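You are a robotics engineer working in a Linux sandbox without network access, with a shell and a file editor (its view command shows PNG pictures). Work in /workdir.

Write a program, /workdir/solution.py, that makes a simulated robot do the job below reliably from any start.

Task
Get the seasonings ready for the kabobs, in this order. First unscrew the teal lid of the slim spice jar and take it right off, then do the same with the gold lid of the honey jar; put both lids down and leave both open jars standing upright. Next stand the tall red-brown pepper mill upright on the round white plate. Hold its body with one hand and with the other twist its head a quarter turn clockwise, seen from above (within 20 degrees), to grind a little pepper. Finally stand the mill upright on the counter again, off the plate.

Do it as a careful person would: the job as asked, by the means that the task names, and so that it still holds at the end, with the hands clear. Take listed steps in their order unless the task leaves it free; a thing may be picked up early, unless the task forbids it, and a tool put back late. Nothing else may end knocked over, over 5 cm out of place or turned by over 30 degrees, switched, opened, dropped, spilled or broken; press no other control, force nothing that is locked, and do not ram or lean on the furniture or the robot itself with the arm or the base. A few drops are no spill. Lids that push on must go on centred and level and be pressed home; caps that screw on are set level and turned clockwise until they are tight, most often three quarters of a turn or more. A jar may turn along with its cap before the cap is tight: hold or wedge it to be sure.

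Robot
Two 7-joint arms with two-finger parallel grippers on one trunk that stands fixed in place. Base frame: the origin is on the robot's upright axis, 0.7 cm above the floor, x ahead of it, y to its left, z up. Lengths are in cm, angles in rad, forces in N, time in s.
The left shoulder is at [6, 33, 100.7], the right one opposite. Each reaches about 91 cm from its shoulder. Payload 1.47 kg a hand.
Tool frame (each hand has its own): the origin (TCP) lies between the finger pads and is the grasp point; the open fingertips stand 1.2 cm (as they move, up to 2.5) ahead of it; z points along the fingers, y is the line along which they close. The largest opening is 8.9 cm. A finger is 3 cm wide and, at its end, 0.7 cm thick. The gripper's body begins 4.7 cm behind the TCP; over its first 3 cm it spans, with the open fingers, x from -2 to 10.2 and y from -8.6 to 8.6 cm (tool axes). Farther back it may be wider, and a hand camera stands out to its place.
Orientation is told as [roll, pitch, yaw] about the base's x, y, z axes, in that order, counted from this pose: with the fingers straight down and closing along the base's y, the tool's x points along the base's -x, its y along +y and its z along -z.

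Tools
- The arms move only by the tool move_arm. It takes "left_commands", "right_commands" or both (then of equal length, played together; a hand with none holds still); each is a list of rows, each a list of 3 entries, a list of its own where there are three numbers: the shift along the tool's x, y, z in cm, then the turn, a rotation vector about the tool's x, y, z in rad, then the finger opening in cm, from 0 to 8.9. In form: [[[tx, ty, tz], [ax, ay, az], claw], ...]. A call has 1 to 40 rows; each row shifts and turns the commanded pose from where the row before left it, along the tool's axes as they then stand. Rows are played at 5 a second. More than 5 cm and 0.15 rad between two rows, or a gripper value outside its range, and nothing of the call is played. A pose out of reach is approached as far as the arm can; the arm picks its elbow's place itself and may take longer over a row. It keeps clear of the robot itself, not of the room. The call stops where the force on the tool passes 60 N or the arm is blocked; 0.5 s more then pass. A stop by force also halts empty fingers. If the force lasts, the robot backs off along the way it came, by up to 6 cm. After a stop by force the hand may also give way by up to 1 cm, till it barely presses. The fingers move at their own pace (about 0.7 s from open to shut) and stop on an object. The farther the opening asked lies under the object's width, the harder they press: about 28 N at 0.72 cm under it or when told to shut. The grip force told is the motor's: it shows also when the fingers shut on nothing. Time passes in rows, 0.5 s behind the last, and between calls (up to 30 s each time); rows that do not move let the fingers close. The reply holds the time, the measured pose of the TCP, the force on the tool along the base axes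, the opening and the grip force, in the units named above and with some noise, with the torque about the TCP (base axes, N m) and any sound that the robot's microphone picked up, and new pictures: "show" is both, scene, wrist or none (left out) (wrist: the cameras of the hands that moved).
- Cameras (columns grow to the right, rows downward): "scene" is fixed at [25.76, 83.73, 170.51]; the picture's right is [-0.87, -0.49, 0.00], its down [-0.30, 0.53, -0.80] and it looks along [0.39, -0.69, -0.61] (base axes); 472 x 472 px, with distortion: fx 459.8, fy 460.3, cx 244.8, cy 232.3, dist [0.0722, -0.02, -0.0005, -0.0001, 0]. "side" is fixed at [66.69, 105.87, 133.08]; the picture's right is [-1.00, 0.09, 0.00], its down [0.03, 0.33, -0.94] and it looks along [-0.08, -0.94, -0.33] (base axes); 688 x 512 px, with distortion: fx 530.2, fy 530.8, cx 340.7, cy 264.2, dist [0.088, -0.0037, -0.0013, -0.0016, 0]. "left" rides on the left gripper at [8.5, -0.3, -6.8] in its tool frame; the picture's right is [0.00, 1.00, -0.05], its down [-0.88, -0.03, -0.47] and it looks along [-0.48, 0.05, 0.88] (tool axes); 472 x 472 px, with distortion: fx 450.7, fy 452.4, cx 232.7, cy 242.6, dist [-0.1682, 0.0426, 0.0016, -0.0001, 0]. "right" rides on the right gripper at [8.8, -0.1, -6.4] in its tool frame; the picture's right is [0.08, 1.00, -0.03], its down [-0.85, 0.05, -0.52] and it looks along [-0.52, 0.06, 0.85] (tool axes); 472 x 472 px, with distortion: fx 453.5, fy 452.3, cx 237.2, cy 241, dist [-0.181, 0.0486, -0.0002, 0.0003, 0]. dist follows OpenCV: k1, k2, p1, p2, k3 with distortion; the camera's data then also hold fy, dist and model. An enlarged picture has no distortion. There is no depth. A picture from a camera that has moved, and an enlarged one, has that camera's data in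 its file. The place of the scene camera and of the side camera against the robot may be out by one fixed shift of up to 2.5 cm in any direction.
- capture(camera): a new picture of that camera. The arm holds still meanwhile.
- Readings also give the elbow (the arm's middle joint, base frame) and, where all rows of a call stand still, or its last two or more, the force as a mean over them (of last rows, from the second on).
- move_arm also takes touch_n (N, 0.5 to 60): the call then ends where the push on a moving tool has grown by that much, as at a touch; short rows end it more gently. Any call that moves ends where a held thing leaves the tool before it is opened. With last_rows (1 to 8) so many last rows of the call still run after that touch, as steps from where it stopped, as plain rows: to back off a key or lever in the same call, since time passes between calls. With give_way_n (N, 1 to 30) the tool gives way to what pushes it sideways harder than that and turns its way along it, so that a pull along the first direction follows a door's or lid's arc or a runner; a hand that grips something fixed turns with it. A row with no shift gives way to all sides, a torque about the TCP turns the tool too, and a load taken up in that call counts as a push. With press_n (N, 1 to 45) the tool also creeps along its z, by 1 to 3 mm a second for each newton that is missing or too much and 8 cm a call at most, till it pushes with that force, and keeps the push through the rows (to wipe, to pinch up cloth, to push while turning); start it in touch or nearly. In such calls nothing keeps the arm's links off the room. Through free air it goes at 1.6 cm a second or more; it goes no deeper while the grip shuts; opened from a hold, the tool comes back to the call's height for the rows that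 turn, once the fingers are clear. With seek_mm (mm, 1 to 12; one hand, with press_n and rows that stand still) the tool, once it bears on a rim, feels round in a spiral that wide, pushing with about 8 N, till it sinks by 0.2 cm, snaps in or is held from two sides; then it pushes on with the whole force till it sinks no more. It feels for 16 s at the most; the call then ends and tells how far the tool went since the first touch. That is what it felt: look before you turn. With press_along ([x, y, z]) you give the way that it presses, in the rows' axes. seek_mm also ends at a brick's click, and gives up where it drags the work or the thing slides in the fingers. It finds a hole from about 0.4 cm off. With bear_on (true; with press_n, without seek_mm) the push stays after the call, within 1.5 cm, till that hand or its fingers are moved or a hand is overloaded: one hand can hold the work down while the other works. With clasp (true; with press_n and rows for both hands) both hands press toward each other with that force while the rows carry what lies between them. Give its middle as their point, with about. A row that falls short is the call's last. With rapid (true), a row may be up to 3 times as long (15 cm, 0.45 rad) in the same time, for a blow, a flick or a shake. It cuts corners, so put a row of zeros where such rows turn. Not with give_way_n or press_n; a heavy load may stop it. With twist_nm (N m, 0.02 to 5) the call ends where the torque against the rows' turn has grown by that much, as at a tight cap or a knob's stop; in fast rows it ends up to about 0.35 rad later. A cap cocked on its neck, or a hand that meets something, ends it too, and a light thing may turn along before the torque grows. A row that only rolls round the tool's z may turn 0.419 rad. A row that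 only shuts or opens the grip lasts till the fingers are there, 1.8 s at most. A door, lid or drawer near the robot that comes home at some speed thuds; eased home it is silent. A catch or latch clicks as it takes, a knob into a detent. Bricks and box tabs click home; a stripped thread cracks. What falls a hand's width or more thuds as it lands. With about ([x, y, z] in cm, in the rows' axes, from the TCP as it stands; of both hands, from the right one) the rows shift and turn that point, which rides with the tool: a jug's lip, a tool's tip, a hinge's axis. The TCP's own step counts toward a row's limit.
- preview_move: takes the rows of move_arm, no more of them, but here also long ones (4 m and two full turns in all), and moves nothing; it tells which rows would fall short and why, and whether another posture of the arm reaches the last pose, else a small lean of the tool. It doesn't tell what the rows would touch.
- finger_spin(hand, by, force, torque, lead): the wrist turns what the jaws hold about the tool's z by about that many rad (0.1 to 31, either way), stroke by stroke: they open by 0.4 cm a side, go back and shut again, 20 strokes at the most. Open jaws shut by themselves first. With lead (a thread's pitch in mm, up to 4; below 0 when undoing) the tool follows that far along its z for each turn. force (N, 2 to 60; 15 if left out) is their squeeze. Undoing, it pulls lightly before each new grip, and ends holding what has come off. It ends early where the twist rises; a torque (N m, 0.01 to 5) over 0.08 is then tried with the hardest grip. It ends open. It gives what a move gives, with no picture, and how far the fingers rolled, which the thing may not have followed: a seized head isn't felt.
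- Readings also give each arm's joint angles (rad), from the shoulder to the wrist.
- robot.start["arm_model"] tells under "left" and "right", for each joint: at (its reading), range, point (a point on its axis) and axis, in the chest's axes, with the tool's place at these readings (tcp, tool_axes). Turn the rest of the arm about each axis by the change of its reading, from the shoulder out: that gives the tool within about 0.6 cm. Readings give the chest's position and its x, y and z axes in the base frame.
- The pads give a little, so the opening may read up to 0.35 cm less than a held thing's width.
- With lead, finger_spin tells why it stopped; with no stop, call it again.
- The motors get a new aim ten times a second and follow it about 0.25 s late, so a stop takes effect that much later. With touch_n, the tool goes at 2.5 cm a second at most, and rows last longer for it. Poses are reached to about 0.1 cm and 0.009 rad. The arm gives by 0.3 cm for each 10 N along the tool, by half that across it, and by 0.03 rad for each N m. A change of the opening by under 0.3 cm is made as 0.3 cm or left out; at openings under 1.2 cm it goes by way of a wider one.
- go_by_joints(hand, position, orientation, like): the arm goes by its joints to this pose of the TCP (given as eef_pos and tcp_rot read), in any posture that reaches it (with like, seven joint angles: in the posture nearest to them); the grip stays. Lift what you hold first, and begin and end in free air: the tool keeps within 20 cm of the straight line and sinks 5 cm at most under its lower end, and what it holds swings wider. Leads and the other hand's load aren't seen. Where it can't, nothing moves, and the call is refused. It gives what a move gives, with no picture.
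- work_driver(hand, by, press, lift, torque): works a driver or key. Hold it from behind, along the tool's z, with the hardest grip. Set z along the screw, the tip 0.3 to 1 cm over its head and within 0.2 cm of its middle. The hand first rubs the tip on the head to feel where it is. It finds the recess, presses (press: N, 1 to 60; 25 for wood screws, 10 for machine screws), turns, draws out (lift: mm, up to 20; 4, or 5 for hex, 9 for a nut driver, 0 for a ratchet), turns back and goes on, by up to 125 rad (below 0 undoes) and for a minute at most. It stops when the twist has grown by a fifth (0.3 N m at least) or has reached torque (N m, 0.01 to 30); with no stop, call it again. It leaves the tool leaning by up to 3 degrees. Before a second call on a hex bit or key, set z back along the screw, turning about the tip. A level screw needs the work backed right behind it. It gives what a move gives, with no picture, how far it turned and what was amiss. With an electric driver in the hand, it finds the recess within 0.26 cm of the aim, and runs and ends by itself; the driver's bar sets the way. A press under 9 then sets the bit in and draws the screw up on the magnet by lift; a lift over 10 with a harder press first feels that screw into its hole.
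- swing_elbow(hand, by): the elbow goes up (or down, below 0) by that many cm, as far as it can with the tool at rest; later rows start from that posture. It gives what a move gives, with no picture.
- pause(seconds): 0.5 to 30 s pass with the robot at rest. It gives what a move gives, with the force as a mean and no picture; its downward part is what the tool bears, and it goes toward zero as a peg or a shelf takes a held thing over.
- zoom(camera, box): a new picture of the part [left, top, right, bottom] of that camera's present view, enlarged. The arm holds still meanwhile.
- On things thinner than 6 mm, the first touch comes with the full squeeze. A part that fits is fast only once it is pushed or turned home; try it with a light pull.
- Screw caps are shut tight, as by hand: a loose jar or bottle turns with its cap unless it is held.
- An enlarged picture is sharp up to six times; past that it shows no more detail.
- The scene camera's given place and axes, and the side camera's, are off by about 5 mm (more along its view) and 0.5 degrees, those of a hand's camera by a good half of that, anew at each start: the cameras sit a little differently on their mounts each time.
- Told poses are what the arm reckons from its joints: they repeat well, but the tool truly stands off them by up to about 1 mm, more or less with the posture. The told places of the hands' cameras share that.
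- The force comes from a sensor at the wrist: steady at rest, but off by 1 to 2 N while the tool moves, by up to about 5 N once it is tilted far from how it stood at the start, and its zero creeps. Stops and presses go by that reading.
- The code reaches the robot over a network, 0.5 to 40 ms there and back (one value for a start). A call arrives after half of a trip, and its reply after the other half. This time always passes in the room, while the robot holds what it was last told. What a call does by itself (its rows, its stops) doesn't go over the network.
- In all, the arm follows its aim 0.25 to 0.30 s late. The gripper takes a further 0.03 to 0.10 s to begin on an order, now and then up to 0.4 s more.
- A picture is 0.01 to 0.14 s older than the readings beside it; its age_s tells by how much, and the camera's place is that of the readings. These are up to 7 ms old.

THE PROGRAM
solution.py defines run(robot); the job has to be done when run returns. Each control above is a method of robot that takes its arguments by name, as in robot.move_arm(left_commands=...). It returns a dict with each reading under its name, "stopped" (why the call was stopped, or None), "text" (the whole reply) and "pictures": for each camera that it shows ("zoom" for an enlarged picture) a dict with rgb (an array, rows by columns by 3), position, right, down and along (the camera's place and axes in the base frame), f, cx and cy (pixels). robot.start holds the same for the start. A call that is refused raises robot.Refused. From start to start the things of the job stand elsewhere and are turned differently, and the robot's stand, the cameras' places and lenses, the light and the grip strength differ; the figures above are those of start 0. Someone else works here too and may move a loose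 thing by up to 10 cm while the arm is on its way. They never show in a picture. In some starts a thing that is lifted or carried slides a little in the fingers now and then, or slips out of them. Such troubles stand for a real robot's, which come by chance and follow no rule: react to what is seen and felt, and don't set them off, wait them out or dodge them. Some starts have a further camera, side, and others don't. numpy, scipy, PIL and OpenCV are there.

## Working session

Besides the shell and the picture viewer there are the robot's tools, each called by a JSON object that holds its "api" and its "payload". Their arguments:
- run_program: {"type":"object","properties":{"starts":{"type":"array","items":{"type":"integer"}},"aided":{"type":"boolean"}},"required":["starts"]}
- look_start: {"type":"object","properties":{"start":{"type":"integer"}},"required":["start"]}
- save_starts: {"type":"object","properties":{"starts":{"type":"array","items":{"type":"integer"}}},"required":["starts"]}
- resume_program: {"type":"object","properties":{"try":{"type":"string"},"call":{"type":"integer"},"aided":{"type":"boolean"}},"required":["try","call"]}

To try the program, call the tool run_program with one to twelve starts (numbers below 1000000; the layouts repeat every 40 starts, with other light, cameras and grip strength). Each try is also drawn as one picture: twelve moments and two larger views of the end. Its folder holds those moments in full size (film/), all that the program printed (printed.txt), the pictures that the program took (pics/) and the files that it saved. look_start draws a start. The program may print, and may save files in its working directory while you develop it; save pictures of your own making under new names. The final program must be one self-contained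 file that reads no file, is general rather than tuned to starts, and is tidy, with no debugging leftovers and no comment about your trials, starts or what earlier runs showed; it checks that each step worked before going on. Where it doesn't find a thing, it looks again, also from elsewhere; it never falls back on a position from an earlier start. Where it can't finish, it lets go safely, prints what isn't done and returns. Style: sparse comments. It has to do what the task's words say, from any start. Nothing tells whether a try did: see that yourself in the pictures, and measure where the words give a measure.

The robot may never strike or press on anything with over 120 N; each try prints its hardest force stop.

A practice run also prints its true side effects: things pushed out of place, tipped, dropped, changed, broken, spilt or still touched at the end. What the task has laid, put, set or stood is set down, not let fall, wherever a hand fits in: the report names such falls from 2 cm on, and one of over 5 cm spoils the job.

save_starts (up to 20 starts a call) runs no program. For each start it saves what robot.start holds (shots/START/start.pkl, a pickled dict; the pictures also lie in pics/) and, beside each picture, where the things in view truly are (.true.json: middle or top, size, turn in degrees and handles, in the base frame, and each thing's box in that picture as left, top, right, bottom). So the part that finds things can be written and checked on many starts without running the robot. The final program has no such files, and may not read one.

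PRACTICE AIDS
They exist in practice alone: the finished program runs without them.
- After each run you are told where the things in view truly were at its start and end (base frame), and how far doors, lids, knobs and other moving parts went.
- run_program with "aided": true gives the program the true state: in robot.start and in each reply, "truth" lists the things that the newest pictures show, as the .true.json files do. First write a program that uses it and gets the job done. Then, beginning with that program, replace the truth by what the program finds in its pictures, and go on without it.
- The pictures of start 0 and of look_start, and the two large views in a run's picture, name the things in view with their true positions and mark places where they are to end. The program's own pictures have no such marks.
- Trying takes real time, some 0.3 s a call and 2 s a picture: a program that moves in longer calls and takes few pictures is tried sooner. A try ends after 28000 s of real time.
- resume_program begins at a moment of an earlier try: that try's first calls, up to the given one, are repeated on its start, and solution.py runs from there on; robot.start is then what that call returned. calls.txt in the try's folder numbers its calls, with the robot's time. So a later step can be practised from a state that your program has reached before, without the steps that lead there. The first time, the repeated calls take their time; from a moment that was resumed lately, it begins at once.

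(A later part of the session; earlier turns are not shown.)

View /workdir/pics/ends0.png

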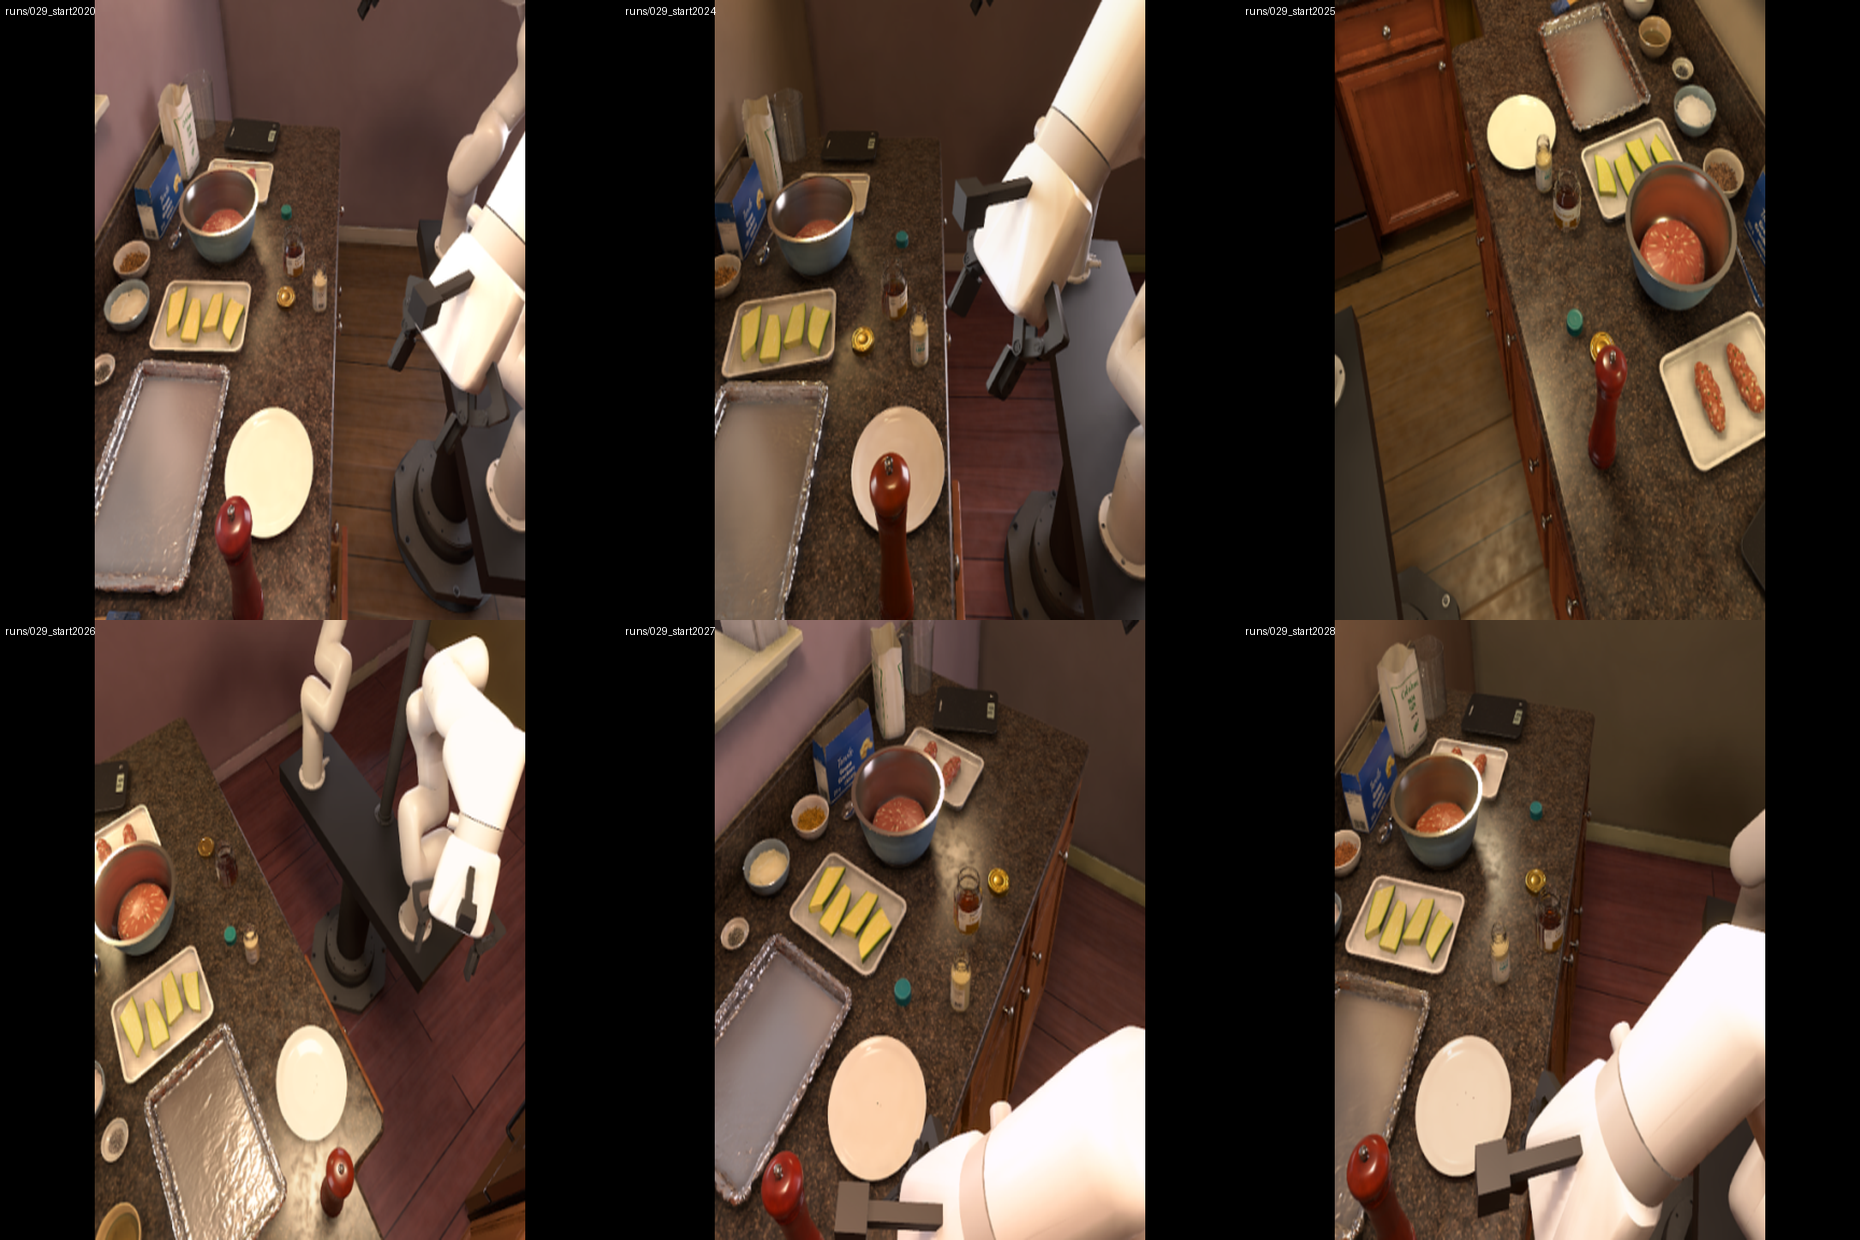

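View /workdir/pics/ends1.png

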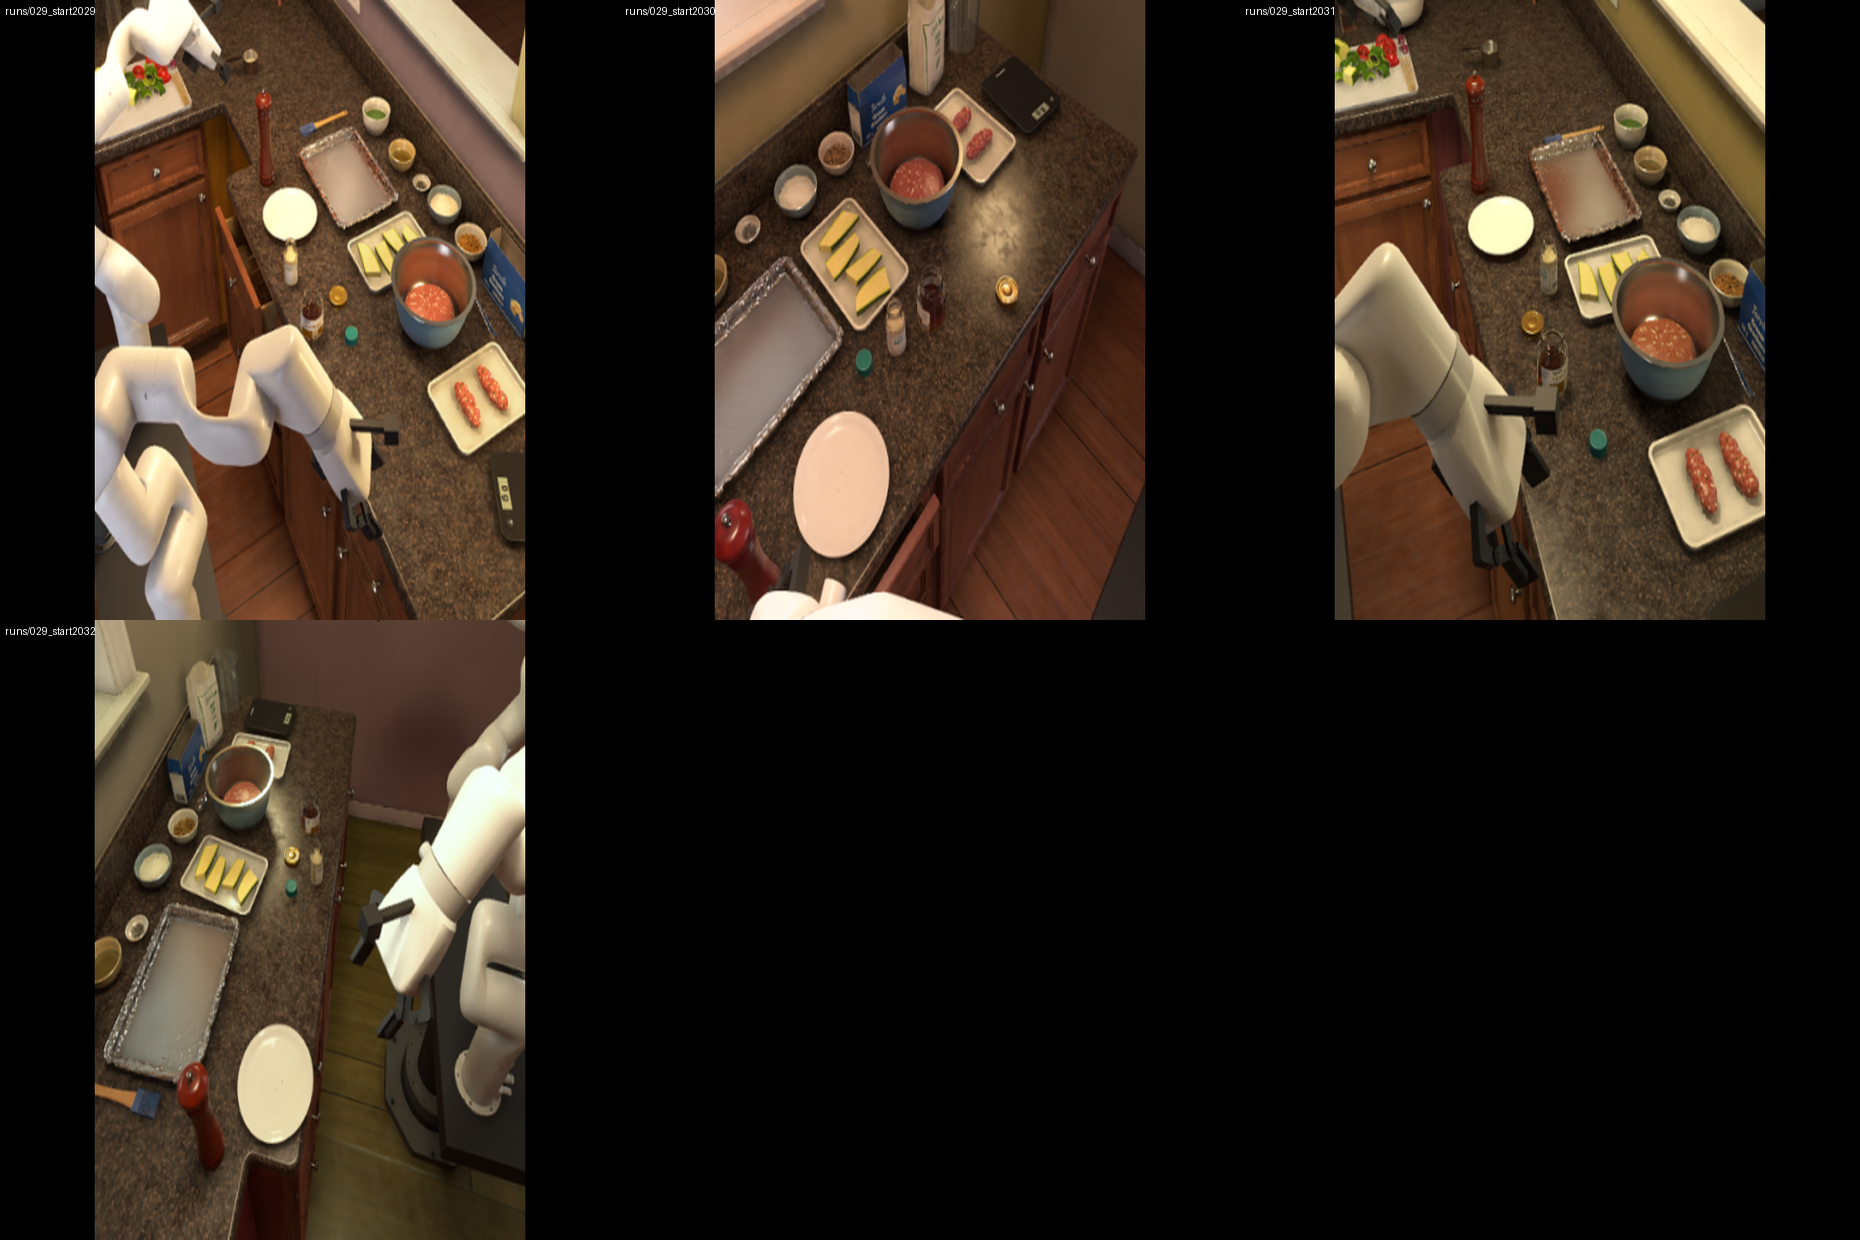

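```bash
cd /workdir && cat runs/029_start2020/printed.txt runs/029_start2024/printed.txt runs/029_start2025/printed.txt; cat src/e_job.py
```

```text
Setback: the pepper mill did not get to its place
Setback: the right hand fell short of its aim
Done.
Setback: the pepper mill did not come down on the plate's floor
Done.
Setback: the plate is not where it was
Done.
# ---------------------------------------------------------------- the job

class Moved(Setback):
    """A thing is no longer where it was."""


def make_jar(name, profile, colour, lid_radius, lid_height):
    radius, tip = profile[1][1], fingertip(2 * lid_radius)
    lid = Thing(f"lid of the {name}", lid_radius, lid_height,
                Shape(colour, [(0, lid_radius), (lid_height - 0.05, lid_radius)]),
                (Grip(tip + 0.7, 80, 2 * lid_radius, 0.3), Grip(tip + 1.0, 62, 2 * lid_radius, 0.3, 2)))
    grips = Grip(4.6, 25, 2 * radius, 0.5), Grip(6.6, 50, 2 * radius, 0.6, 3), Grip(6.8, 68, 2 * radius, 0.35, 4)
    return Thing(name, radius, LID_SEAT + lid_height, Shape(None, profile), grips,
                 Grip(5.2, 12, 2 * radius, 0.5), lid, may_turn=12)


class Job:
    def __init__(self, robot):
        readings = dict(robot.start)
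        self.arms = left, right = Arm(robot, readings, "left"), Arm(robot, readings, "right")
        left.partner, right.partner = right, left
        self.counter = Counter()
        self.jars = [make_jar("spice jar", SPICE_PROFILE, "teal", 1.95, 1.8),
                     make_jar("honey jar", HONEY_PROFILE, "gold", 2.95, 1.4)]
        self.mill = Thing("pepper mill", 2.9, MILL_HEIGHT, Shape("red", MILL_PROFILE),
                          (Grip(11.5, 14, 3.9, 0.3), Grip(16.3, 25, 4.4, 0.3, 1),
                           Grip(HEAD_HEIGHT + 0.3, 50, HEAD_WIDTH, 0.2, 9),
                           Grip(HEAD_HEIGHT + 0.4, 68, HEAD_WIDTH, 0.1, 9)),
                          Grip(7, 14, 4.6, 0.4))
        self.plate = Thing("plate", 9.6, 2.0, Shape("white", [(1.9, 9.6)], 0.05),
                           (Grip(3.3, 60, 5.0, -2.3), Grip(3.3, 48, 5.0, -0.8, 2)))
        self.bowl = Thing("bowl", 12.6, 11.5, Shape(None, [(11.4, 12.6)], 0.03))
        self.things = [*self.jars, self.mill, self.plate]
        self.planner = self.returning = None
        self.seen = set()
        self.lost = []
        self.ground = 0.0
        self.close_looks = {"left": 0, "right": 0}

    # Getting about

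    def rise(self, arm):
        """Takes the hand out by the way it came, and up."""
        for _ in range(6):
            arm.way_out = [pose for pose in arm.way_out if pose[2] > arm.pose[2] + 0.3]
            top = arm.hover([arm.pose, *arm.way_out][-1], self.counter.z)
            if not arm.way_out and top[2] < arm.pose[2] + 1.5:
                return
            arm.move(*arm.way_out, top, speed=20)
        raise Setback(f"the {arm.name} hand does not come up")

    def travel(self, arm, goal, opening=WIDE_OPEN, settle=0):
        self.rise(arm)
        arm.opening = opening
        arm.move(*arm.arc(arm.pose, arm.hover(goal, self.counter.z)), goal, settle=settle)

    def approach(self, arm, goal, opening):
        if arm.wound_up:
            self.park(arm)
        self.travel(arm, goal, opening, settle=2)
        arm.expect(goal, within=2)

    def rest_pose(self, arm):
        heading = 30 * np.sign(arm.shoulder[1])
        return make_pose(arm.shoulder[:2] + 43 * unit(heading), self.counter.z + 36, heading, 52)

    def park(self, arm):
        rest = self.rest_pose(arm)
        if length(arm.pose - rest) > 3:
            self.travel(arm, rest)
        if arm.wound_up:
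            arm.swing_to(rest)

    def back_off(self, arm):
        """Sets down what the hand carries, lets go and takes the hand away."""
        try:
            if arm.load and arm.gap > 1:
                self.touch_down(arm)
        except Setback as trouble:
            print(f"While setting down: {trouble}")
        try:
            if arm.load:
                self.release(arm)
            elif arm.opening == 0 and arm.gap > 1:
                arm.jaws(arm.gap + 2.5)
            self.park(arm)
        except Setback as trouble:
            print(f"While backing off: {trouble}")

    def let_go(self):
        for arm in sorted(self.arms, key=lambda arm: -arm.pose[2]):
            self.back_off(arm)

    # Looking

    def nearest_arm(self, xy):
        return min(self.arms, key=lambda arm: length(xy - arm.shoulder[:2]))

    def overlook(self, xy, arm, short=0):
        """A picture of this place from high up, with the camera this far short of it or farther."""
        distance, heading = length(xy - arm.shoulder[:2]), arm.outward(xy)
        reach = np.clip(distance - short, 36, 65)
        pose = make_pose(arm.shoulder[:2] + reach * unit(heading), self.counter.z + 47, heading,
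                         bearing(np.array([distance - reach, 47])) - 31)
        pose[:3] -= tool_axes(pose) @ arm.camera
        other = arm.partner
        if len(other.way_out) or (other.pose[1] - pose[1]) * np.sign(other.shoulder[1]) < 30:
            self.park(other)
        self.travel(arm, pose, settle=2)
        view = arm.photograph()
        view.remount(self.counter.mounts[arm.name])
        return view

    def survey(self, offset):
        counter, looked = self.counter, []

        def look_at(points):
            for xy in sorted(points, key=lambda xy: (xy[1] > 0, abs(xy[1]))):
                arm = self.nearest_arm(xy)
                in_range = length(xy - arm.shoulder[:2]) < 88 and abs(xy[1]) < 80 and xy[0] > 12
                if in_range and all(length(xy - earlier) > 9 for earlier in looked):
                    counter.register(self.overlook(xy, arm), keep=True)
                    looked.append(xy)
            counter.adjust()
            counter.trace()

        look_at(np.array([[64, 24], [64, 8], [64, -8], [64, -24], [64, -40]]) - offset)
        look_at([counter.place(13 + 12 * (k % 2) - offset, 12 * k + offset) for k in range(-7, 8)])
        views = counter.views[-len(looked):]
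        for view in views:
            view.counter_rgb = counter.colour(view.hand)
        for thing in (*self.things, self.bowl):
            if thing.xy is None:
                self.locate(thing, views)

    def locate(self, thing, views, within=np.inf):
        shape, height = thing.mark
        feet, expected = at_height(self.counter.places(), self.counter.z + height), None
        if thing.xy is not None:
            expected = at_height(thing.xy, self.counter.z + height)
            feet = feet[length(feet - expected) < within]
        found = shape.find(views, feet, expected)
        if found:
            thing.xy = found[0][:2]
            if thing is self.plate:
                thing.radius = found[1] * shape.radii[0]
        return bool(found)

    def look_for(self, thing):
        """Finds a thing from above. In a new place it has to show twice, from different sides."""
        busy = [arm for arm in self.arms if len(arm.way_out) and length(thing.xy - arm.shoulder[:2]) < 88]
        along, sighted = unit(bearing(self.counter.inward) + 90), False
        for shift, short in ((0, 10), (0, 26), (9, 0), (-9, 0), (0, 40), (22, 15), (-22, 15), (0, 0)):
            before, xy = thing.xy, thing.xy + (0.5 if sighted else 1) * shift * along
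            view = self.overlook(xy, busy.pop() if busy else self.nearest_arm(xy), short)
            view.counter_rgb = self.counter.colour(view.hand)
            for other in self.things:
                if other is not thing and other not in self.seen:
                    self.notice(other, view)
            if self.locate(thing, [view], 16 + abs(shift)):
                if length(thing.xy - before) < 1.5:
                    self.seen.add(thing)
                    return
                sighted = True
        if thing.lid or thing in (self.mill, self.plate):
            raise Setback(f"the {thing.name} was not found")
        self.things.remove(thing)
        self.lost.append(thing)

    def notice(self, thing, view):
        """Counts a thing as seen if the view happens to show it well, in its place."""
        shape, height = thing.mark
        foot = at_height(thing.xy, self.counter.z + height)
        if view.shows(view.project(foot + shape.rings[:, ::5])).mean() > 0.7:
            score, found, _ = shape.fit([view], foot)
            if score > 0.4 and length(found - foot) < 0.7:
                self.seen.add(thing)

    def sees(self, arm, thing, trust=0.6):
        """Whether the hand, from where it is, sees the thing in its place."""
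        view, before = arm.photograph(), thing.xy
        view.remount(self.counter.mounts[arm.name])
        if self.close_looks[arm.name] < 4:
            self.close_looks[arm.name] += 1
            self.counter.register(view, keep=False)
            self.counter.adjust()
            view.remount(self.counter.mounts[arm.name])
        view.counter_rgb = self.counter.colour(arm.name)
        found, shift = self.locate(thing, [view], 13), thing.xy - before
        in_place = found and length(shift) < 1.5
        thing.xy = before + in_place * shift * max(trust, ramp(length(shift), 0.5, 0.9))
        return in_place

    def confirm(self, arm, thing, trust=0.6):
        if not self.sees(arm, thing, trust):
            raise Moved(f"the {thing.name} is not where it was")

    # Handling

    def shut_on(self, arm, width, name):
        gap = arm.jaws(0)
        if abs(gap - width) > 0.65:
            raise Setback(f"the fingers closed to {gap:.1f} cm, which is not the {name}")

    def take(self, thing, arm, grip, skew):
        def way():
            return way_in(self.planner.grip_pose(arm, grip, skew, thing.xy, thing.floor))

        self.park(arm.partner)
        self.approach(arm, way()[0], grip.opening)
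        self.confirm(arm, thing)
        arm.way_out = way()[:1]
        arm.move(way()[1], speed=15, settle=2)
        arm.expect(way()[1])
        self.confirm(arm, thing, trust=0.1)
        arm.way_out = way()[1::-1]
        arm.move(*way()[1:], speed=9)
        arm.expect(way()[2])
        self.shut_on(arm, grip.width, thing.name)

    def touch_down(self, arm):
        if not arm.lower(arm.pose[2] - self.counter.z - 1.5):
            raise Setback(f"nothing was felt under the {arm.load.name}")

    def release(self, arm):
        pose, gap = arm.pose, arm.gap
        arm.way_out = way_in(pose)[1::-1] if pose[4] < 75 else [pose + change(z=3)]
        arm.load.xy, arm.load = pose[:2], None
        if gap > 1:
            arm.jaws(gap + (3 if pose[4] < 75 else 1.5))

    def retrace(self, arm, poses):
        arm.move(*poses[length(poses[:, :2] - arm.pose[:2]).argmin()::-1], speed=12)

    def haul(self, arm, poses):
        """Lifts the load, takes it through the poses and lowers it until it touches."""
        arm.move(poses[0], speed=5)
        arm.move(*poses[1:], speed=14.5)
        if arm.gap < 1:
            raise Setback(f"the {arm.load.name} slipped out of the fingers")
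        if not arm.is_at(poses[-1]):
            self.retrace(arm, poses)
            raise Setback(f"the {arm.load.name} did not get to its place")
        self.touch_down(arm)

    def carry(self, thing, arm, grip, skew, path):
        if not thing.lid:
            self.planner.shifted.append(thing)
        self.take(thing, arm, grip, skew)
        path, heading = np.vstack([thing.xy, path[1:]]), arm.pose[3]
        poses = self.planner.carry_poses(thing, arm, grip, skew, path)
        others = self.planner.besides(thing)
        crossing = np.any([other.gap(thing, path) < 2.5 for other in others if other.flat], 0)
        crossing |= self.counter.room_at(path) < thing.radius + 0.5
        lift = PASSING_LIFT if crossing.any() else CARRY_LIFT
        # A touch before passing over something tells how low the load hangs by then.
        roomy = np.isfinite(self.planner.pose_cost(arm, poses, grip.width, others))
        stop = max(np.flatnonzero(roomy[:crossing.argmax()]), default=0)
        legs = [poses[:stop + 1], poses[stop:]] if stop > 4 else [poses]
        arm.load, thing.home = thing, path[0] if thing.home is None else thing.home
        for leg in legs:
            ground = arm.pose[2] - thing.floor
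            leg[:, 2] = ground + lift
            self.haul(arm, leg)
        if length(path[-1] - self.plate.xy) < 3 and abs(arm.pose[2] - ground - PLATE_FLOOR) > 0.45:
            self.retrace(arm, poses)
            raise Moved(f"the {thing.name} did not come down on the plate's floor")
        thing.turned += arm.pose[3] - heading
        self.release(arm)
        thing.xy = path[-1]

    def slide(self, plate, arm, grip, skew, goal):
        def press():
            return grip.pose(plate.xy, self.counter.z, heading)

        heading = arm.outward((plate.xy + goal) / 2) + skew
        self.park(arm.partner)
        self.approach(arm, press() + change(z=9), grip.width)
        self.confirm(arm, plate)
        arm.move(press() + change(z=1.5), speed=12)
        if not arm.lower(3) or abs(arm.pose[2] - press()[2]) > 0.8:
            raise Moved("the plate's floor was not felt")
        pose, start = arm.pose, plate.xy
        self.confirm(arm, plate)
        plate.home = start if plate.home is None else plate.home
        drag = arm.rows([pose + change(*(goal - start))], tool_axes(pose), 5, 38)
        try:
            arm.play(arm.still(4) + drag, press_n=15, press_along=(-tool_axes(pose)[2]).tolist())
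        finally:
            plate.xy = start + (arm.pose - pose)[:2]
        arm.opening += 0.6
        arm.nudge(change(z=3), speed=10)
        arm.way_out = [arm.pose]
        if length(plate.xy - goal) > 2:
            raise Setback("the plate did not get to its place")

    def centre_on_load(self, arm, rest):
        """Gives way along the closing line, so that the two hands do not pull against each other."""
        across = arm.tool[:2, 1]
        push = (arm.read("wrist_force") - rest)[:2] @ across
        return change(*(across * np.clip(0.04 * push, -0.4, 0.4))) if abs(push) > 2 else change()

    def twist_off(self, arm, lid):
        """Turns the lid anticlockwise, stroke by stroke, until a light pull lifts it away."""
        width = 2 * lid.radius
        for _ in range(16):
            rest = arm.read("wrist_force")
            self.shut_on(arm, width, lid.name)
            arm.nudge(self.centre_on_load(arm, rest) + change(z=0.05, heading=STROKE))
            seat, back = arm.pose[2], 0.7
            arm.nudge(change(z=back), speed=2)
            if arm.read("wrist_force")[2] > rest[2] - 2.2:
                if not arm.nudge(change(z=LID_LIFT - back), speed=2.5, touch_n=6):
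                    break
                back = arm.pose[2] - seat
            arm.nudge(change(z=-back))
            arm.jaws(width + 1.4)
            arm.play([[[0, 0, 0], [0, 0, np.radians(STROKE) / 4], arm.opening]] * 4)
        if abs(arm.gap - width) > 0.65:
            raise Setback(f"the {lid.name} has not come off")

    def lay_down(self, arm, route):
        arm.move(*route, speed=14)
        if arm.gap < 1:
            raise Setback(f"the {arm.load.name} slipped out of the fingers")
        for _ in range(3):
            if arm.pose[2] > route[-1][2] - 1:
                self.touch_down(arm)
        self.release(arm)
        arm.way_out.append(route[1])

    def unscrew(self, jar, holder, grip, skew):
        planner, lid, turner = self.planner, jar.lid, holder.partner
        self.take(jar, holder, grip, skew)
        self.confirm(holder, jar, trust=0.8)
        way = planner.lid_way(turner, jar, jar.xy, holder.pose[3])
        self.approach(turner, way[0], 2 * lid.radius + 1.8)
        turner.way_out = way[1::-1]
        turner.move(way[1], speed=12)
        turner.expect(way[1])
        if turner.nudge(way[2] - turner.pose, speed=2.5, touch_n=6):
            raise Setback(f"the fingers met something over the {jar.name}")
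        self.twist_off(turner, lid)
        route = planner.lid_route(turner, turner.pose, holder.spheres(holder.pose, grip.width), jar,
                                  planner.besides(jar), planner.grinding_room()).details
        if not len(route):
            turner.lower(LID_LIFT + 1)
            raise Setback(f"there is no room for the {lid.name}")
        turner.load = lid
        try:
            self.lay_down(turner, route)
        except Setback as trouble:
            print(f"Setback: {trouble}")
            self.back_off(turner)
            if length(lid.xy - jar.xy) < 7 and self.sees(holder, jar):
                raise Setback(f"the {lid.name} is on the jar again") from trouble
        jar.lid = None
        self.things.append(lid)
        self.park(turner)
        holder.jaws(grip.opening)

    def grind(self, mill, holder, grip, skew, turn):
        turner = holder.partner
        self.take(mill, holder, grip, skew)
        way = self.planner.head_way(turner, mill.xy, *turn)
        self.approach(turner, way[0], HEAD_WIDTH + 2)
        turner.way_out = way[1::-1]
        turner.move(*way[1:3], speed=8)
        turner.expect(way[2])
        rest = turner.read("wrist_force")
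        self.shut_on(turner, HEAD_WIDTH, "mill's head")
        start = turner.pose[3] - holder.pose[3]
        try:
            turner.nudge(self.centre_on_load(turner, rest) - change(heading=QUARTER_TURN - self.ground), turn_speed=30)
        finally:
            self.ground += start - (turner.pose[3] - holder.pose[3])
            turner.way_out = way_down(turner.pose, way[0][3])[1::-1]
        turner.jaws(HEAD_WIDTH + 2)
        self.park(turner)
        holder.jaws(grip.opening)

    # The order of work

    def note_floors(self):
        for thing in self.planner.movable():
            thing.floor = PLATE_FLOOR if length(thing.xy - self.plate.xy) < self.plate.radius else 0.0

    def next_plan(self):
        """The plan for the first thing that is still to do, if there is one."""
        self.note_floors()
        planner, mill, plate = self.planner, self.mill, self.plate
        if self.ground < QUARTER_TURN - 8:
            room = planner.grinding_room()
            for lid in planner.movable(mill, *self.jars):
                if lid.floor:
                    return planner.put_aside(lid, room)
            plan = None if mill.floor else planner.tidying(room)
            if plan:
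                return plan
            for jar in self.jars:
                if jar.lid:
                    return planner.with_room(partial(planner.opening, jar, room), jar, room)
            plan = planner.with_room(planner.grinding, mill if mill.floor else None, room[:0])
            if plan.step == "grind" and np.isfinite(plan.cost) and length(mill.xy - plate.xy) > 2.2:
                return planner.with_room(planner.onto_plate, mill, plan.sweep)
            return plan
        room = planner.body_sweep(plate, np.linspace(plate.xy, plate.xy if plate.home is None else plate.home, 9))
        if plate.gap(mill, mill.xy) < 0.5:
            ways_back = [planner.put_back(jar, (mill, plate)).sweep for jar in planner.displaced(plate)]
            for_good = planner.put_aside(mill, gather(room, *ways_back))
            for_good.cost -= MOVE_COST
            return cheapest([planner.with_room(partial(planner.put_aside, mill, room), mill, room), for_good])
        plans = {thing: planner.with_room(partial(planner.put_back, thing), thing, room)
                 for thing in planner.displaced()}
        if plans.get(self.returning, Plan()).cost > LAST_RESORT_COST:
            self.returning = min(plans, key=lambda thing: plans[thing].cost, default=None)
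        return plans.get(self.returning)

    def checked_plan(self):
        """The next plan, once all things near it have been seen in their places; at the end, all things."""
        while True:
            plan, places = self.next_plan(), {thing: thing.xy for thing in self.things}
            for thing in places:
                near = plan is None or np.isinf(plan.cost) or self.planner.clearance(plan.sweep, thing) < 12
                if near and thing not in self.seen:
                    self.look_for(thing)
            if all(length(thing.xy - xy) < 0.8 and thing in self.things for thing, xy in places.items()):
                return plan

    def begin(self):
        for arm in sorted(self.arms, key=lambda arm: -arm.pose[1] * arm.shoulder[1]):
            rest = self.rest_pose(arm) + change(z=3)
            arm.nudge(change(z=max(rest[2] - arm.pose[2], 0)), speed=15)
            arm.swing_to(rest)
        for offset in (0, 6, -6):
            self.survey(offset)
            missing = [thing.name for thing in self.things if thing.xy is None]
            if not missing:
                break
        else:
            raise Setback(f"the {missing[0]} was not found")
        self.counter.chart(self.things)
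        if self.bowl.xy is not None:
            self.things.append(self.bowl)
        self.planner = Planner(self.counter, self.arms, self.things)

    def work(self):
        self.begin()
        doubts, setbacks, handled = self.planner.doubts, 0, None
        for _ in range(45):
            plan = Plan()
            try:
                self.seen = {self.bowl}
                self.note_floors()
                if handled in self.things:
                    self.look_for(handled)
                plan = self.checked_plan()
                if plan is None:
                    return
                if np.isinf(plan.cost):
                    break
                handled, lid = plan.details[0], plan.details[0].lid
                getattr(self, plan.step)(*plan.details)
                handled = lid if plan.step == "unscrew" else handled
            except Setback as trouble:
                print(f"Setback: {trouble}")
                setbacks += 1
                doubts[plan.details[:4]] += 1.5 if isinstance(trouble, Moved) else 4
                self.let_go()
                if setbacks > 12:
                    break
        raise Setback("no way was found to go on")

    def undone(self):
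        left = [f"the {jar.name} is not open" for jar in self.jars if jar.lid]
        left += [f"the {thing.name} was not seen standing on the counter" for thing in self.lost]
        if self.ground < QUARTER_TURN - 8:
            left.append("the pepper is not ground")
        if self.mill.floor:
            left.append("the mill is still on the plate")
        astray = [thing for thing in (*self.jars, self.plate)
                  if thing.home is not None and thing.stray(thing.xy) > IN_PLACE + 1]
        return left + [f"the {thing.name} is not back in its place" for thing in astray]


def run(robot):
    job = Job(robot)
    try:
        job.work()
    except Setback as trouble:
        print(f"Cannot go on: {trouble}")
    job.let_go()
    undone = job.undone()
    print("Not done: " + "; ".join(undone) if undone else "Done.")
```

```bash
cd /workdir && cat src/a_head.py src/c_arm.py
```

```text
"""Opens the spice jar and the honey jar, then grinds pepper on the plate.

Lengths are in cm and angles in degrees. A pose is (x, y, z, heading, pitch): the fingers
close along a level line and point along the heading, pitch degrees below the horizon.
"""
from collections import defaultdict
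from contextlib import contextmanager
from dataclasses import dataclass
from functools import lru_cache, partial
from itertools import combinations, product

import cv2
import numpy as np
from scipy import ndimage
from scipy.optimize import least_squares
from scipy.sparse import csr_matrix
from scipy.sparse.csgraph import dijkstra
from scipy.spatial import cKDTree
from scipy.spatial.transform import Rotation

FINGERS_DOWN = np.diag([-1.0, 1.0, -1.0])
USUAL_COUNTER_HEIGHT = 91.0

LID_SEAT = 8.6
MILL_HEIGHT = 24.3
HEAD_HEIGHT = 21.1
HEAD_WIDTH = 5.6
PLATE_FLOOR = 0.65
SPICE_PROFILE = [(0.1, 2.0), (0.4, 2.15), (7.0, 2.15), (8.0, 1.6), (9.9, 1.6)]
HONEY_PROFILE = [(0.1, 3.2), (0.6, 3.47), (6.6, 3.47), (7.8, 2.6), (9.5, 2.6)]
MILL_PROFILE = [(0, 2.85), (1.5, 2.9), (2.6, 2.85), (3.5, 2.6), (6, 2.3), (8.5, 2.0), (11, 1.9), (14, 2.0),
                (18, 2.3), (19.7, 2.35), (20.4, 2.55), (21.1, 2.82), (21.8, 2.6), (22.4, 1.9)]


class Setback(Exception):
    """A step did not work out; it may be tried again."""


def unit(heading):
    a = np.radians(heading)
    return np.stack([np.cos(a), np.sin(a)], -1)


def bearing(vector):
    return np.degrees(np.arctan2(vector[..., 1], vector[..., 0]))


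def length(vector):
    return np.linalg.norm(vector, axis=-1)


def ramp(value, zero, one):
    return np.clip((value - zero) / (one - zero), 0, 1)


def at_height(xy, z):
    xy = np.asarray(xy, float)
    return np.stack(np.broadcast_arrays(xy[..., 0], xy[..., 1], z), -1)


def blur(image, sigma):
    return cv2.GaussianBlur(image, (0, 0), sigma)


def morph(mask, operation, radius):
    kernel = cv2.getStructuringElement(cv2.MORPH_ELLIPSE, (2 * radius + 1, 2 * radius + 1))
    return cv2.morphologyEx(mask.astype(np.uint8), operation, kernel) > 0


def sample(image, pixels):
    """Values of a one-channel image at (column, row) positions."""
    return ndimage.map_coordinates(image, [pixels[..., 1], pixels[..., 0]], order=1, mode="nearest")


# ---------------------------------------------------------------- arms

WIDE_OPEN = 8.9
WRIST_BACK = 24.7
WRIST_OFFSET = 7.6


def fingertip(gap):
    """How far the fingertips stand ahead of the TCP."""
    return float(np.interp(gap, [0, 4, 6, WIDE_OPEN], [2.5, 2.35, 2.05, 1.2]))


def make_pose(xy, z, heading, pitch):
    xy = np.asarray(xy, float)
    return np.stack(np.broadcast_arrays(xy[..., 0], xy[..., 1], z, heading, pitch), -1)


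def change(x=0.0, y=0.0, z=0.0, heading=0.0, pitch=0.0):
    return np.array([x, y, z, heading, pitch])


def tool_axes(poses):
    ahead, pitch = unit(poses[..., 3]), np.radians(poses[..., 4])
    x = at_height(ahead * np.sin(pitch)[..., None], np.cos(pitch))
    z = at_height(ahead * np.cos(pitch)[..., None], -np.sin(pitch))
    return np.stack([x, np.cross(z, x), z], -1)


def wrapped(degrees):
    return (degrees + 180) % 360 - 180


class Arm:
    def __init__(self, robot, readings, name):
        self.robot, self.readings, self.name = robot, readings, name
        model = robot.start["arm_model"][name]
        self.shoulder = np.add(robot.start["chest position"], model["point"][0])
        self.swivel = model["axis"][0][2]
        self.camera = (robot.start["pictures"][name]["position"] - self.read("eef_pos")) @ self.tool
        self.opening = WIDE_OPEN
        self.way_out = []
        self.load = self.partner = None

    def read(self, key):
        return np.array(self.readings[f"{self.name}_{key}"], float)

    @property
    def tool(self):
        return Rotation.from_euler("xyz", self.read("tcp_rot")).as_matrix() @ FINGERS_DOWN

    @property
    def pose(self):
        _, y, z = self.tool.T
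        heading = bearing(np.array([-y[1], y[0]]))
        return np.r_[self.read("eef_pos"), heading, bearing(np.array([z[:2] @ unit(heading), -z[2]]))]

    @property
    def gap(self):
        return float(self.read("finger_gap"))

    @property
    def wound_up(self):
        return abs(self.read("joint angles")[[2, 4, 6]]).max() > 1.5

    def outward(self, xy):
        return bearing(xy[..., :2] - self.shoulder[:2])

    def wrists(self, poses):
        """Where the wrist joint stands, from the shoulder."""
        axes = tool_axes(poses)
        x, z = axes[..., 0], axes[..., 2]
        back = poses[..., :3] - WRIST_BACK * z - self.shoulder
        across = back - (back * z).sum(-1, keepdims=True) * z
        return back - WRIST_OFFSET * np.where(poses[..., 4:] > 45, across / length(across)[..., None], x)

    def slack(self, poses):
        """Reach to spare; below zero a pose is too far, too near or too twisted."""
        wrist = self.wrists(poses)
        twist = np.interp(poses[..., 4], [50, 90], [75, 150]) - abs(wrapped(poses[..., 3] - bearing(wrist)))
        return np.min([63.6 - length(wrist), length(wrist[..., :2]) - 13, length(wrist) - 19, twist / 5], 0)

    def spheres(self, poses, gap, held=0.0):
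        """Spheres (x, y, z, radius) that cover the forearm, the hand and a held lid at each pose."""
        half, tip = gap / 2, fingertip(gap)
        paired = np.array([[0.7, half + 0.3, tip - 0.8, 0.9], [-0.7, half + 0.3, tip - 0.8, 0.9],
                           [0, half + 0.4, tip - 3, 1.4], [0, half + 1.2, tip - 5, 1.5],
                           [0, 5.6 + 0.2 * gap, -4.4 - 0.27 * gap, 1.3], [0, 3, -7, 2.6], [0, 2.3, -11.5, 3.5]])
        single = [[0, 0, -7, 2.5], [-4, 0, -10.2, 2.4], [*(self.camera + [0.5, 0, -1.6]), 2], [6, 0, -10.7, 1.2],
                  [0, 0, -16.5, 4.6], [-2, 0, -21, 5], [0, 0, -26, 4.2], [0, 0, tip - 0.8, held]]
        hand = np.vstack([paired, paired * [1, -1, 1, 1], single])
        axes, wrist = tool_axes(poses), self.wrists(poses)
        to_elbow = [0, 0, 25] - wrist
        to_elbow /= length(to_elbow)[..., None]
        arm = (self.shoulder + wrist)[..., None, :] + np.stack([4 * axes[..., 1], -4 * axes[..., 1], 9 * to_elbow], -2)
        centres = np.concatenate([poses[..., None, :3] + hand[:, :3] @ np.swapaxes(axes, -1, -2), arm], -2)
        radii = np.broadcast_to(np.r_[hand[:, 3], 5.5, 5.5, 6][:, None], centres.shape[:-1] + (1,))
        return np.concatenate([centres, radii], -1)

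    def hover(self, pose, counter_z):
        """The pose above this one at which the whole arm passes over the tallest thing."""
        spheres = self.spheres(pose, WIDE_OPEN)
        rise = counter_z + MILL_HEIGHT + 3.5 - (spheres[:, 2] - spheres[:, 3]).min()
        pose = pose + change(z=max(rise, 0))
        while length(self.wrists(pose)) > 63:
            pose = pose - change(*unit(bearing(self.wrists(pose))))
        return pose

    def call(self, control, **arguments):
        try:
            reply = getattr(self.robot, control)(**arguments)
        except self.robot.Refused as refusal:
            raise Setback(f"{control} was refused: {refusal}") from refusal
        self.readings.update(reply)
        return reply

    def play(self, rows, **options):
        """Plays the rows and tells whether they ended at the touch that was asked for."""
        for first in range(0, len(rows), 40):
            stop = self.call("move_arm", **{f"{self.name}_commands": rows[first:first + 40]}, **options)["stopped"]
            if stop and "touch_n" in options and "as much as was asked" in stop:
                return True
            if stop:
                raise Setback(stop)
        return False

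    def still(self, count):
        return [[[0, 0, 0], [0, 0, 0], self.opening]] * count

    def rows(self, poses, axes, speed, turn_speed):
        rows, last = [], self.pose
        for goal in poses:
            way = goal - last
            count = int(max(length(way[:3]) / speed, length(way[3:]) / turn_speed) * 5) + 1
            for pose in np.linspace(last, goal, count + 1)[1:]:
                turned = tool_axes(pose)
                turn = Rotation.from_matrix(axes.T @ turned).as_rotvec()
                rows.append([(way[:3] @ axes / count).tolist(), turn.tolist(), self.opening])
                axes = turned
            last = goal
        return rows

    def move(self, *poses, speed=24, settle=0):
        """Goes through the poses in free air."""
        axes = tool_axes(self.pose)
        roll = Rotation.from_matrix(self.tool.T @ axes).as_rotvec()
        count = int(length(roll) / 0.14 + 0.9)
        levelling = [[[0, 0, 0], (roll / count).tolist(), self.opening] for _ in range(count)]
        self.play(levelling + self.rows(poses, axes if count else self.tool, speed, 38) + self.still(settle))

    def is_at(self, pose, within=0.7):
        miss = self.pose - pose
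        return length(miss[:3]) < within and length(wrapped(miss[3:])) < 4 * within

    def expect(self, pose, within=0.7):
        if not self.is_at(pose, within):
            raise Setback(f"the {self.name} hand fell short of its aim")

    def nudge(self, step, speed=5, turn_speed=38, **options):
        """Shifts the commanded pose, whatever presses on the hand."""
        pose = self.pose
        return self.play(self.rows([pose + step], tool_axes(pose), speed, turn_speed), **options)

    def lower(self, depth, force=3):
        return self.nudge(change(z=-depth), speed=1.2, touch_n=force)

    def jaws(self, opening):
        self.opening = float(min(opening, WIDE_OPEN))
        self.play(self.still(1))
        return self.gap

    def swing_to(self, pose):
        """Goes by the joints, into the posture with the elbow up and the wrist unwound."""
        angles = Rotation.from_matrix(tool_axes(pose) @ FINGERS_DOWN).as_euler("xyz")
        posture = [float(self.swivel * np.radians(self.outward(pose))), -0.3, 0, 1.8, 0, 1.0, 0]
        self.call("go_by_joints", hand=self.name, position=pose[:3].tolist(), orientation=angles.tolist(), like=posture)

    def arc(self, start, goal):
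        """Poses on the way between two, with the wrist going round the shoulder."""
        poses = np.linspace(start, goal, 3 + int(abs(self.outward(goal) - self.outward(start)) / 35))
        lever = WRIST_BACK * tool_axes(poses)[:, :2, 2]
        ends = (poses[:, :2] - lever - self.shoulder[:2])[[0, -1]]
        radius, heading = (np.linspace(*f(ends), len(poses)) for f in (length, bearing))
        poses[:, :2] = self.shoulder[:2] + radius[:, None] * unit(heading) + lever
        return poses[1:]

    def photograph(self):
        picture = self.call("capture", camera=self.name)["pictures"][self.name]
        return View(picture, self.name, self.read("eef_pos"), self.tool, self.gap)
```

```bash
cd /workdir && head -5 runs/029_start2020/calls.txt | cut -c1-300; grep -n -i -E "short|stopp|refus|blocked" runs/029_start2020/calls.txt | cut -c1-260 | head -40; echo; cat dev/keep.py; cat dev/build.sh; cat dev/lg.sh
```

```text
1 1.2 s move_arm
2 4.8 s go_by_joints
3 6.1 s move_arm
4 9.7 s go_by_joints
5 13.3 s move_arm


import pickle as _pickle
_vinit = View.__init__
def _keep_init(self, picture, hand, tcp, tool, gap):
    _vinit(self, picture, hand, tcp, tool, gap)
    self.raw = dict(picture={**{k: v for k, v in picture.items() if k != 'rgb'}, 'png': cv2.imencode('.png', np.asarray(picture['rgb'], np.uint8))[1]}, hand=hand, tcp=tcp, tool=tool, gap=gap)
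View.__init__ = _keep_init
_locate2 = Job.locate
_KEEP = open('looks.pkl', 'wb')
def _keep_locate(self, thing, views, *a, **k):
    prior = thing.xy
    ok = _locate2(self, thing, views, *a, **k)
    t = _T.get(_NAMES.get(thing.name))
    if len(views) == 1 or thing is self.jars[0]:
        _pickle.dump(dict(name=thing.name, lidded=bool(thing.lid), prior=prior, floor=thing.floor, args=a, z=self.counter.z, mounts=dict(self.counter.mounts), inward=self.counter.inward, edge=self.counter.edge,
                          views=[{**v.raw, 'counter_rgb': v.counter_rgb} for v in views], truth=dict(_T), known={x.name: x.xy for x in self.things}, opened=[j.name for j in self.jars if not j.lid], time=_R.get('time'), ok=ok, xy=thing.xy), _KEEP); _KEEP.flush()
    if _FIX and t and thing.mark[0] is not None and (not ok or length(thing.xy - t['centre'][:2]) > 0.6):
        _say('TRUTH USED', thing.name, ok, _f(thing.xy) if ok else '', _f(t['centre']))
        thing.xy = np.array(t['centre'][:2]); ok = True
    return ok
Job.locate = _keep_locate
_FIX = False
#!/bin/bash
cd /workdir
if [ "$1" = "final" ]; then cat src/[a-e]_*.py > solution.py; else cat src/[a-e]_*.py dev/log.py $@ > solution.py; fi
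python -m py_compile solution.py && wc -l solution.py
#!/bin/bash
# lg.sh run t0 t1
awk -v a=$2 -v b=$3 '$1>=a && $1<=b' /workdir/runs/$1/log.txt | grep -v -e capture -e '  fit ' | sed -e 's/ q ([^)]*)//' -e 's/stopped in row/row/' -e 's/the force on the tool changed by as much as was asked.*/TOUCH/' -e "s/{'\(.....\)_n': \([0-9.]*\)}/\1\2/" -e 's/ move / /' | cut -c1-${4:-170}
```

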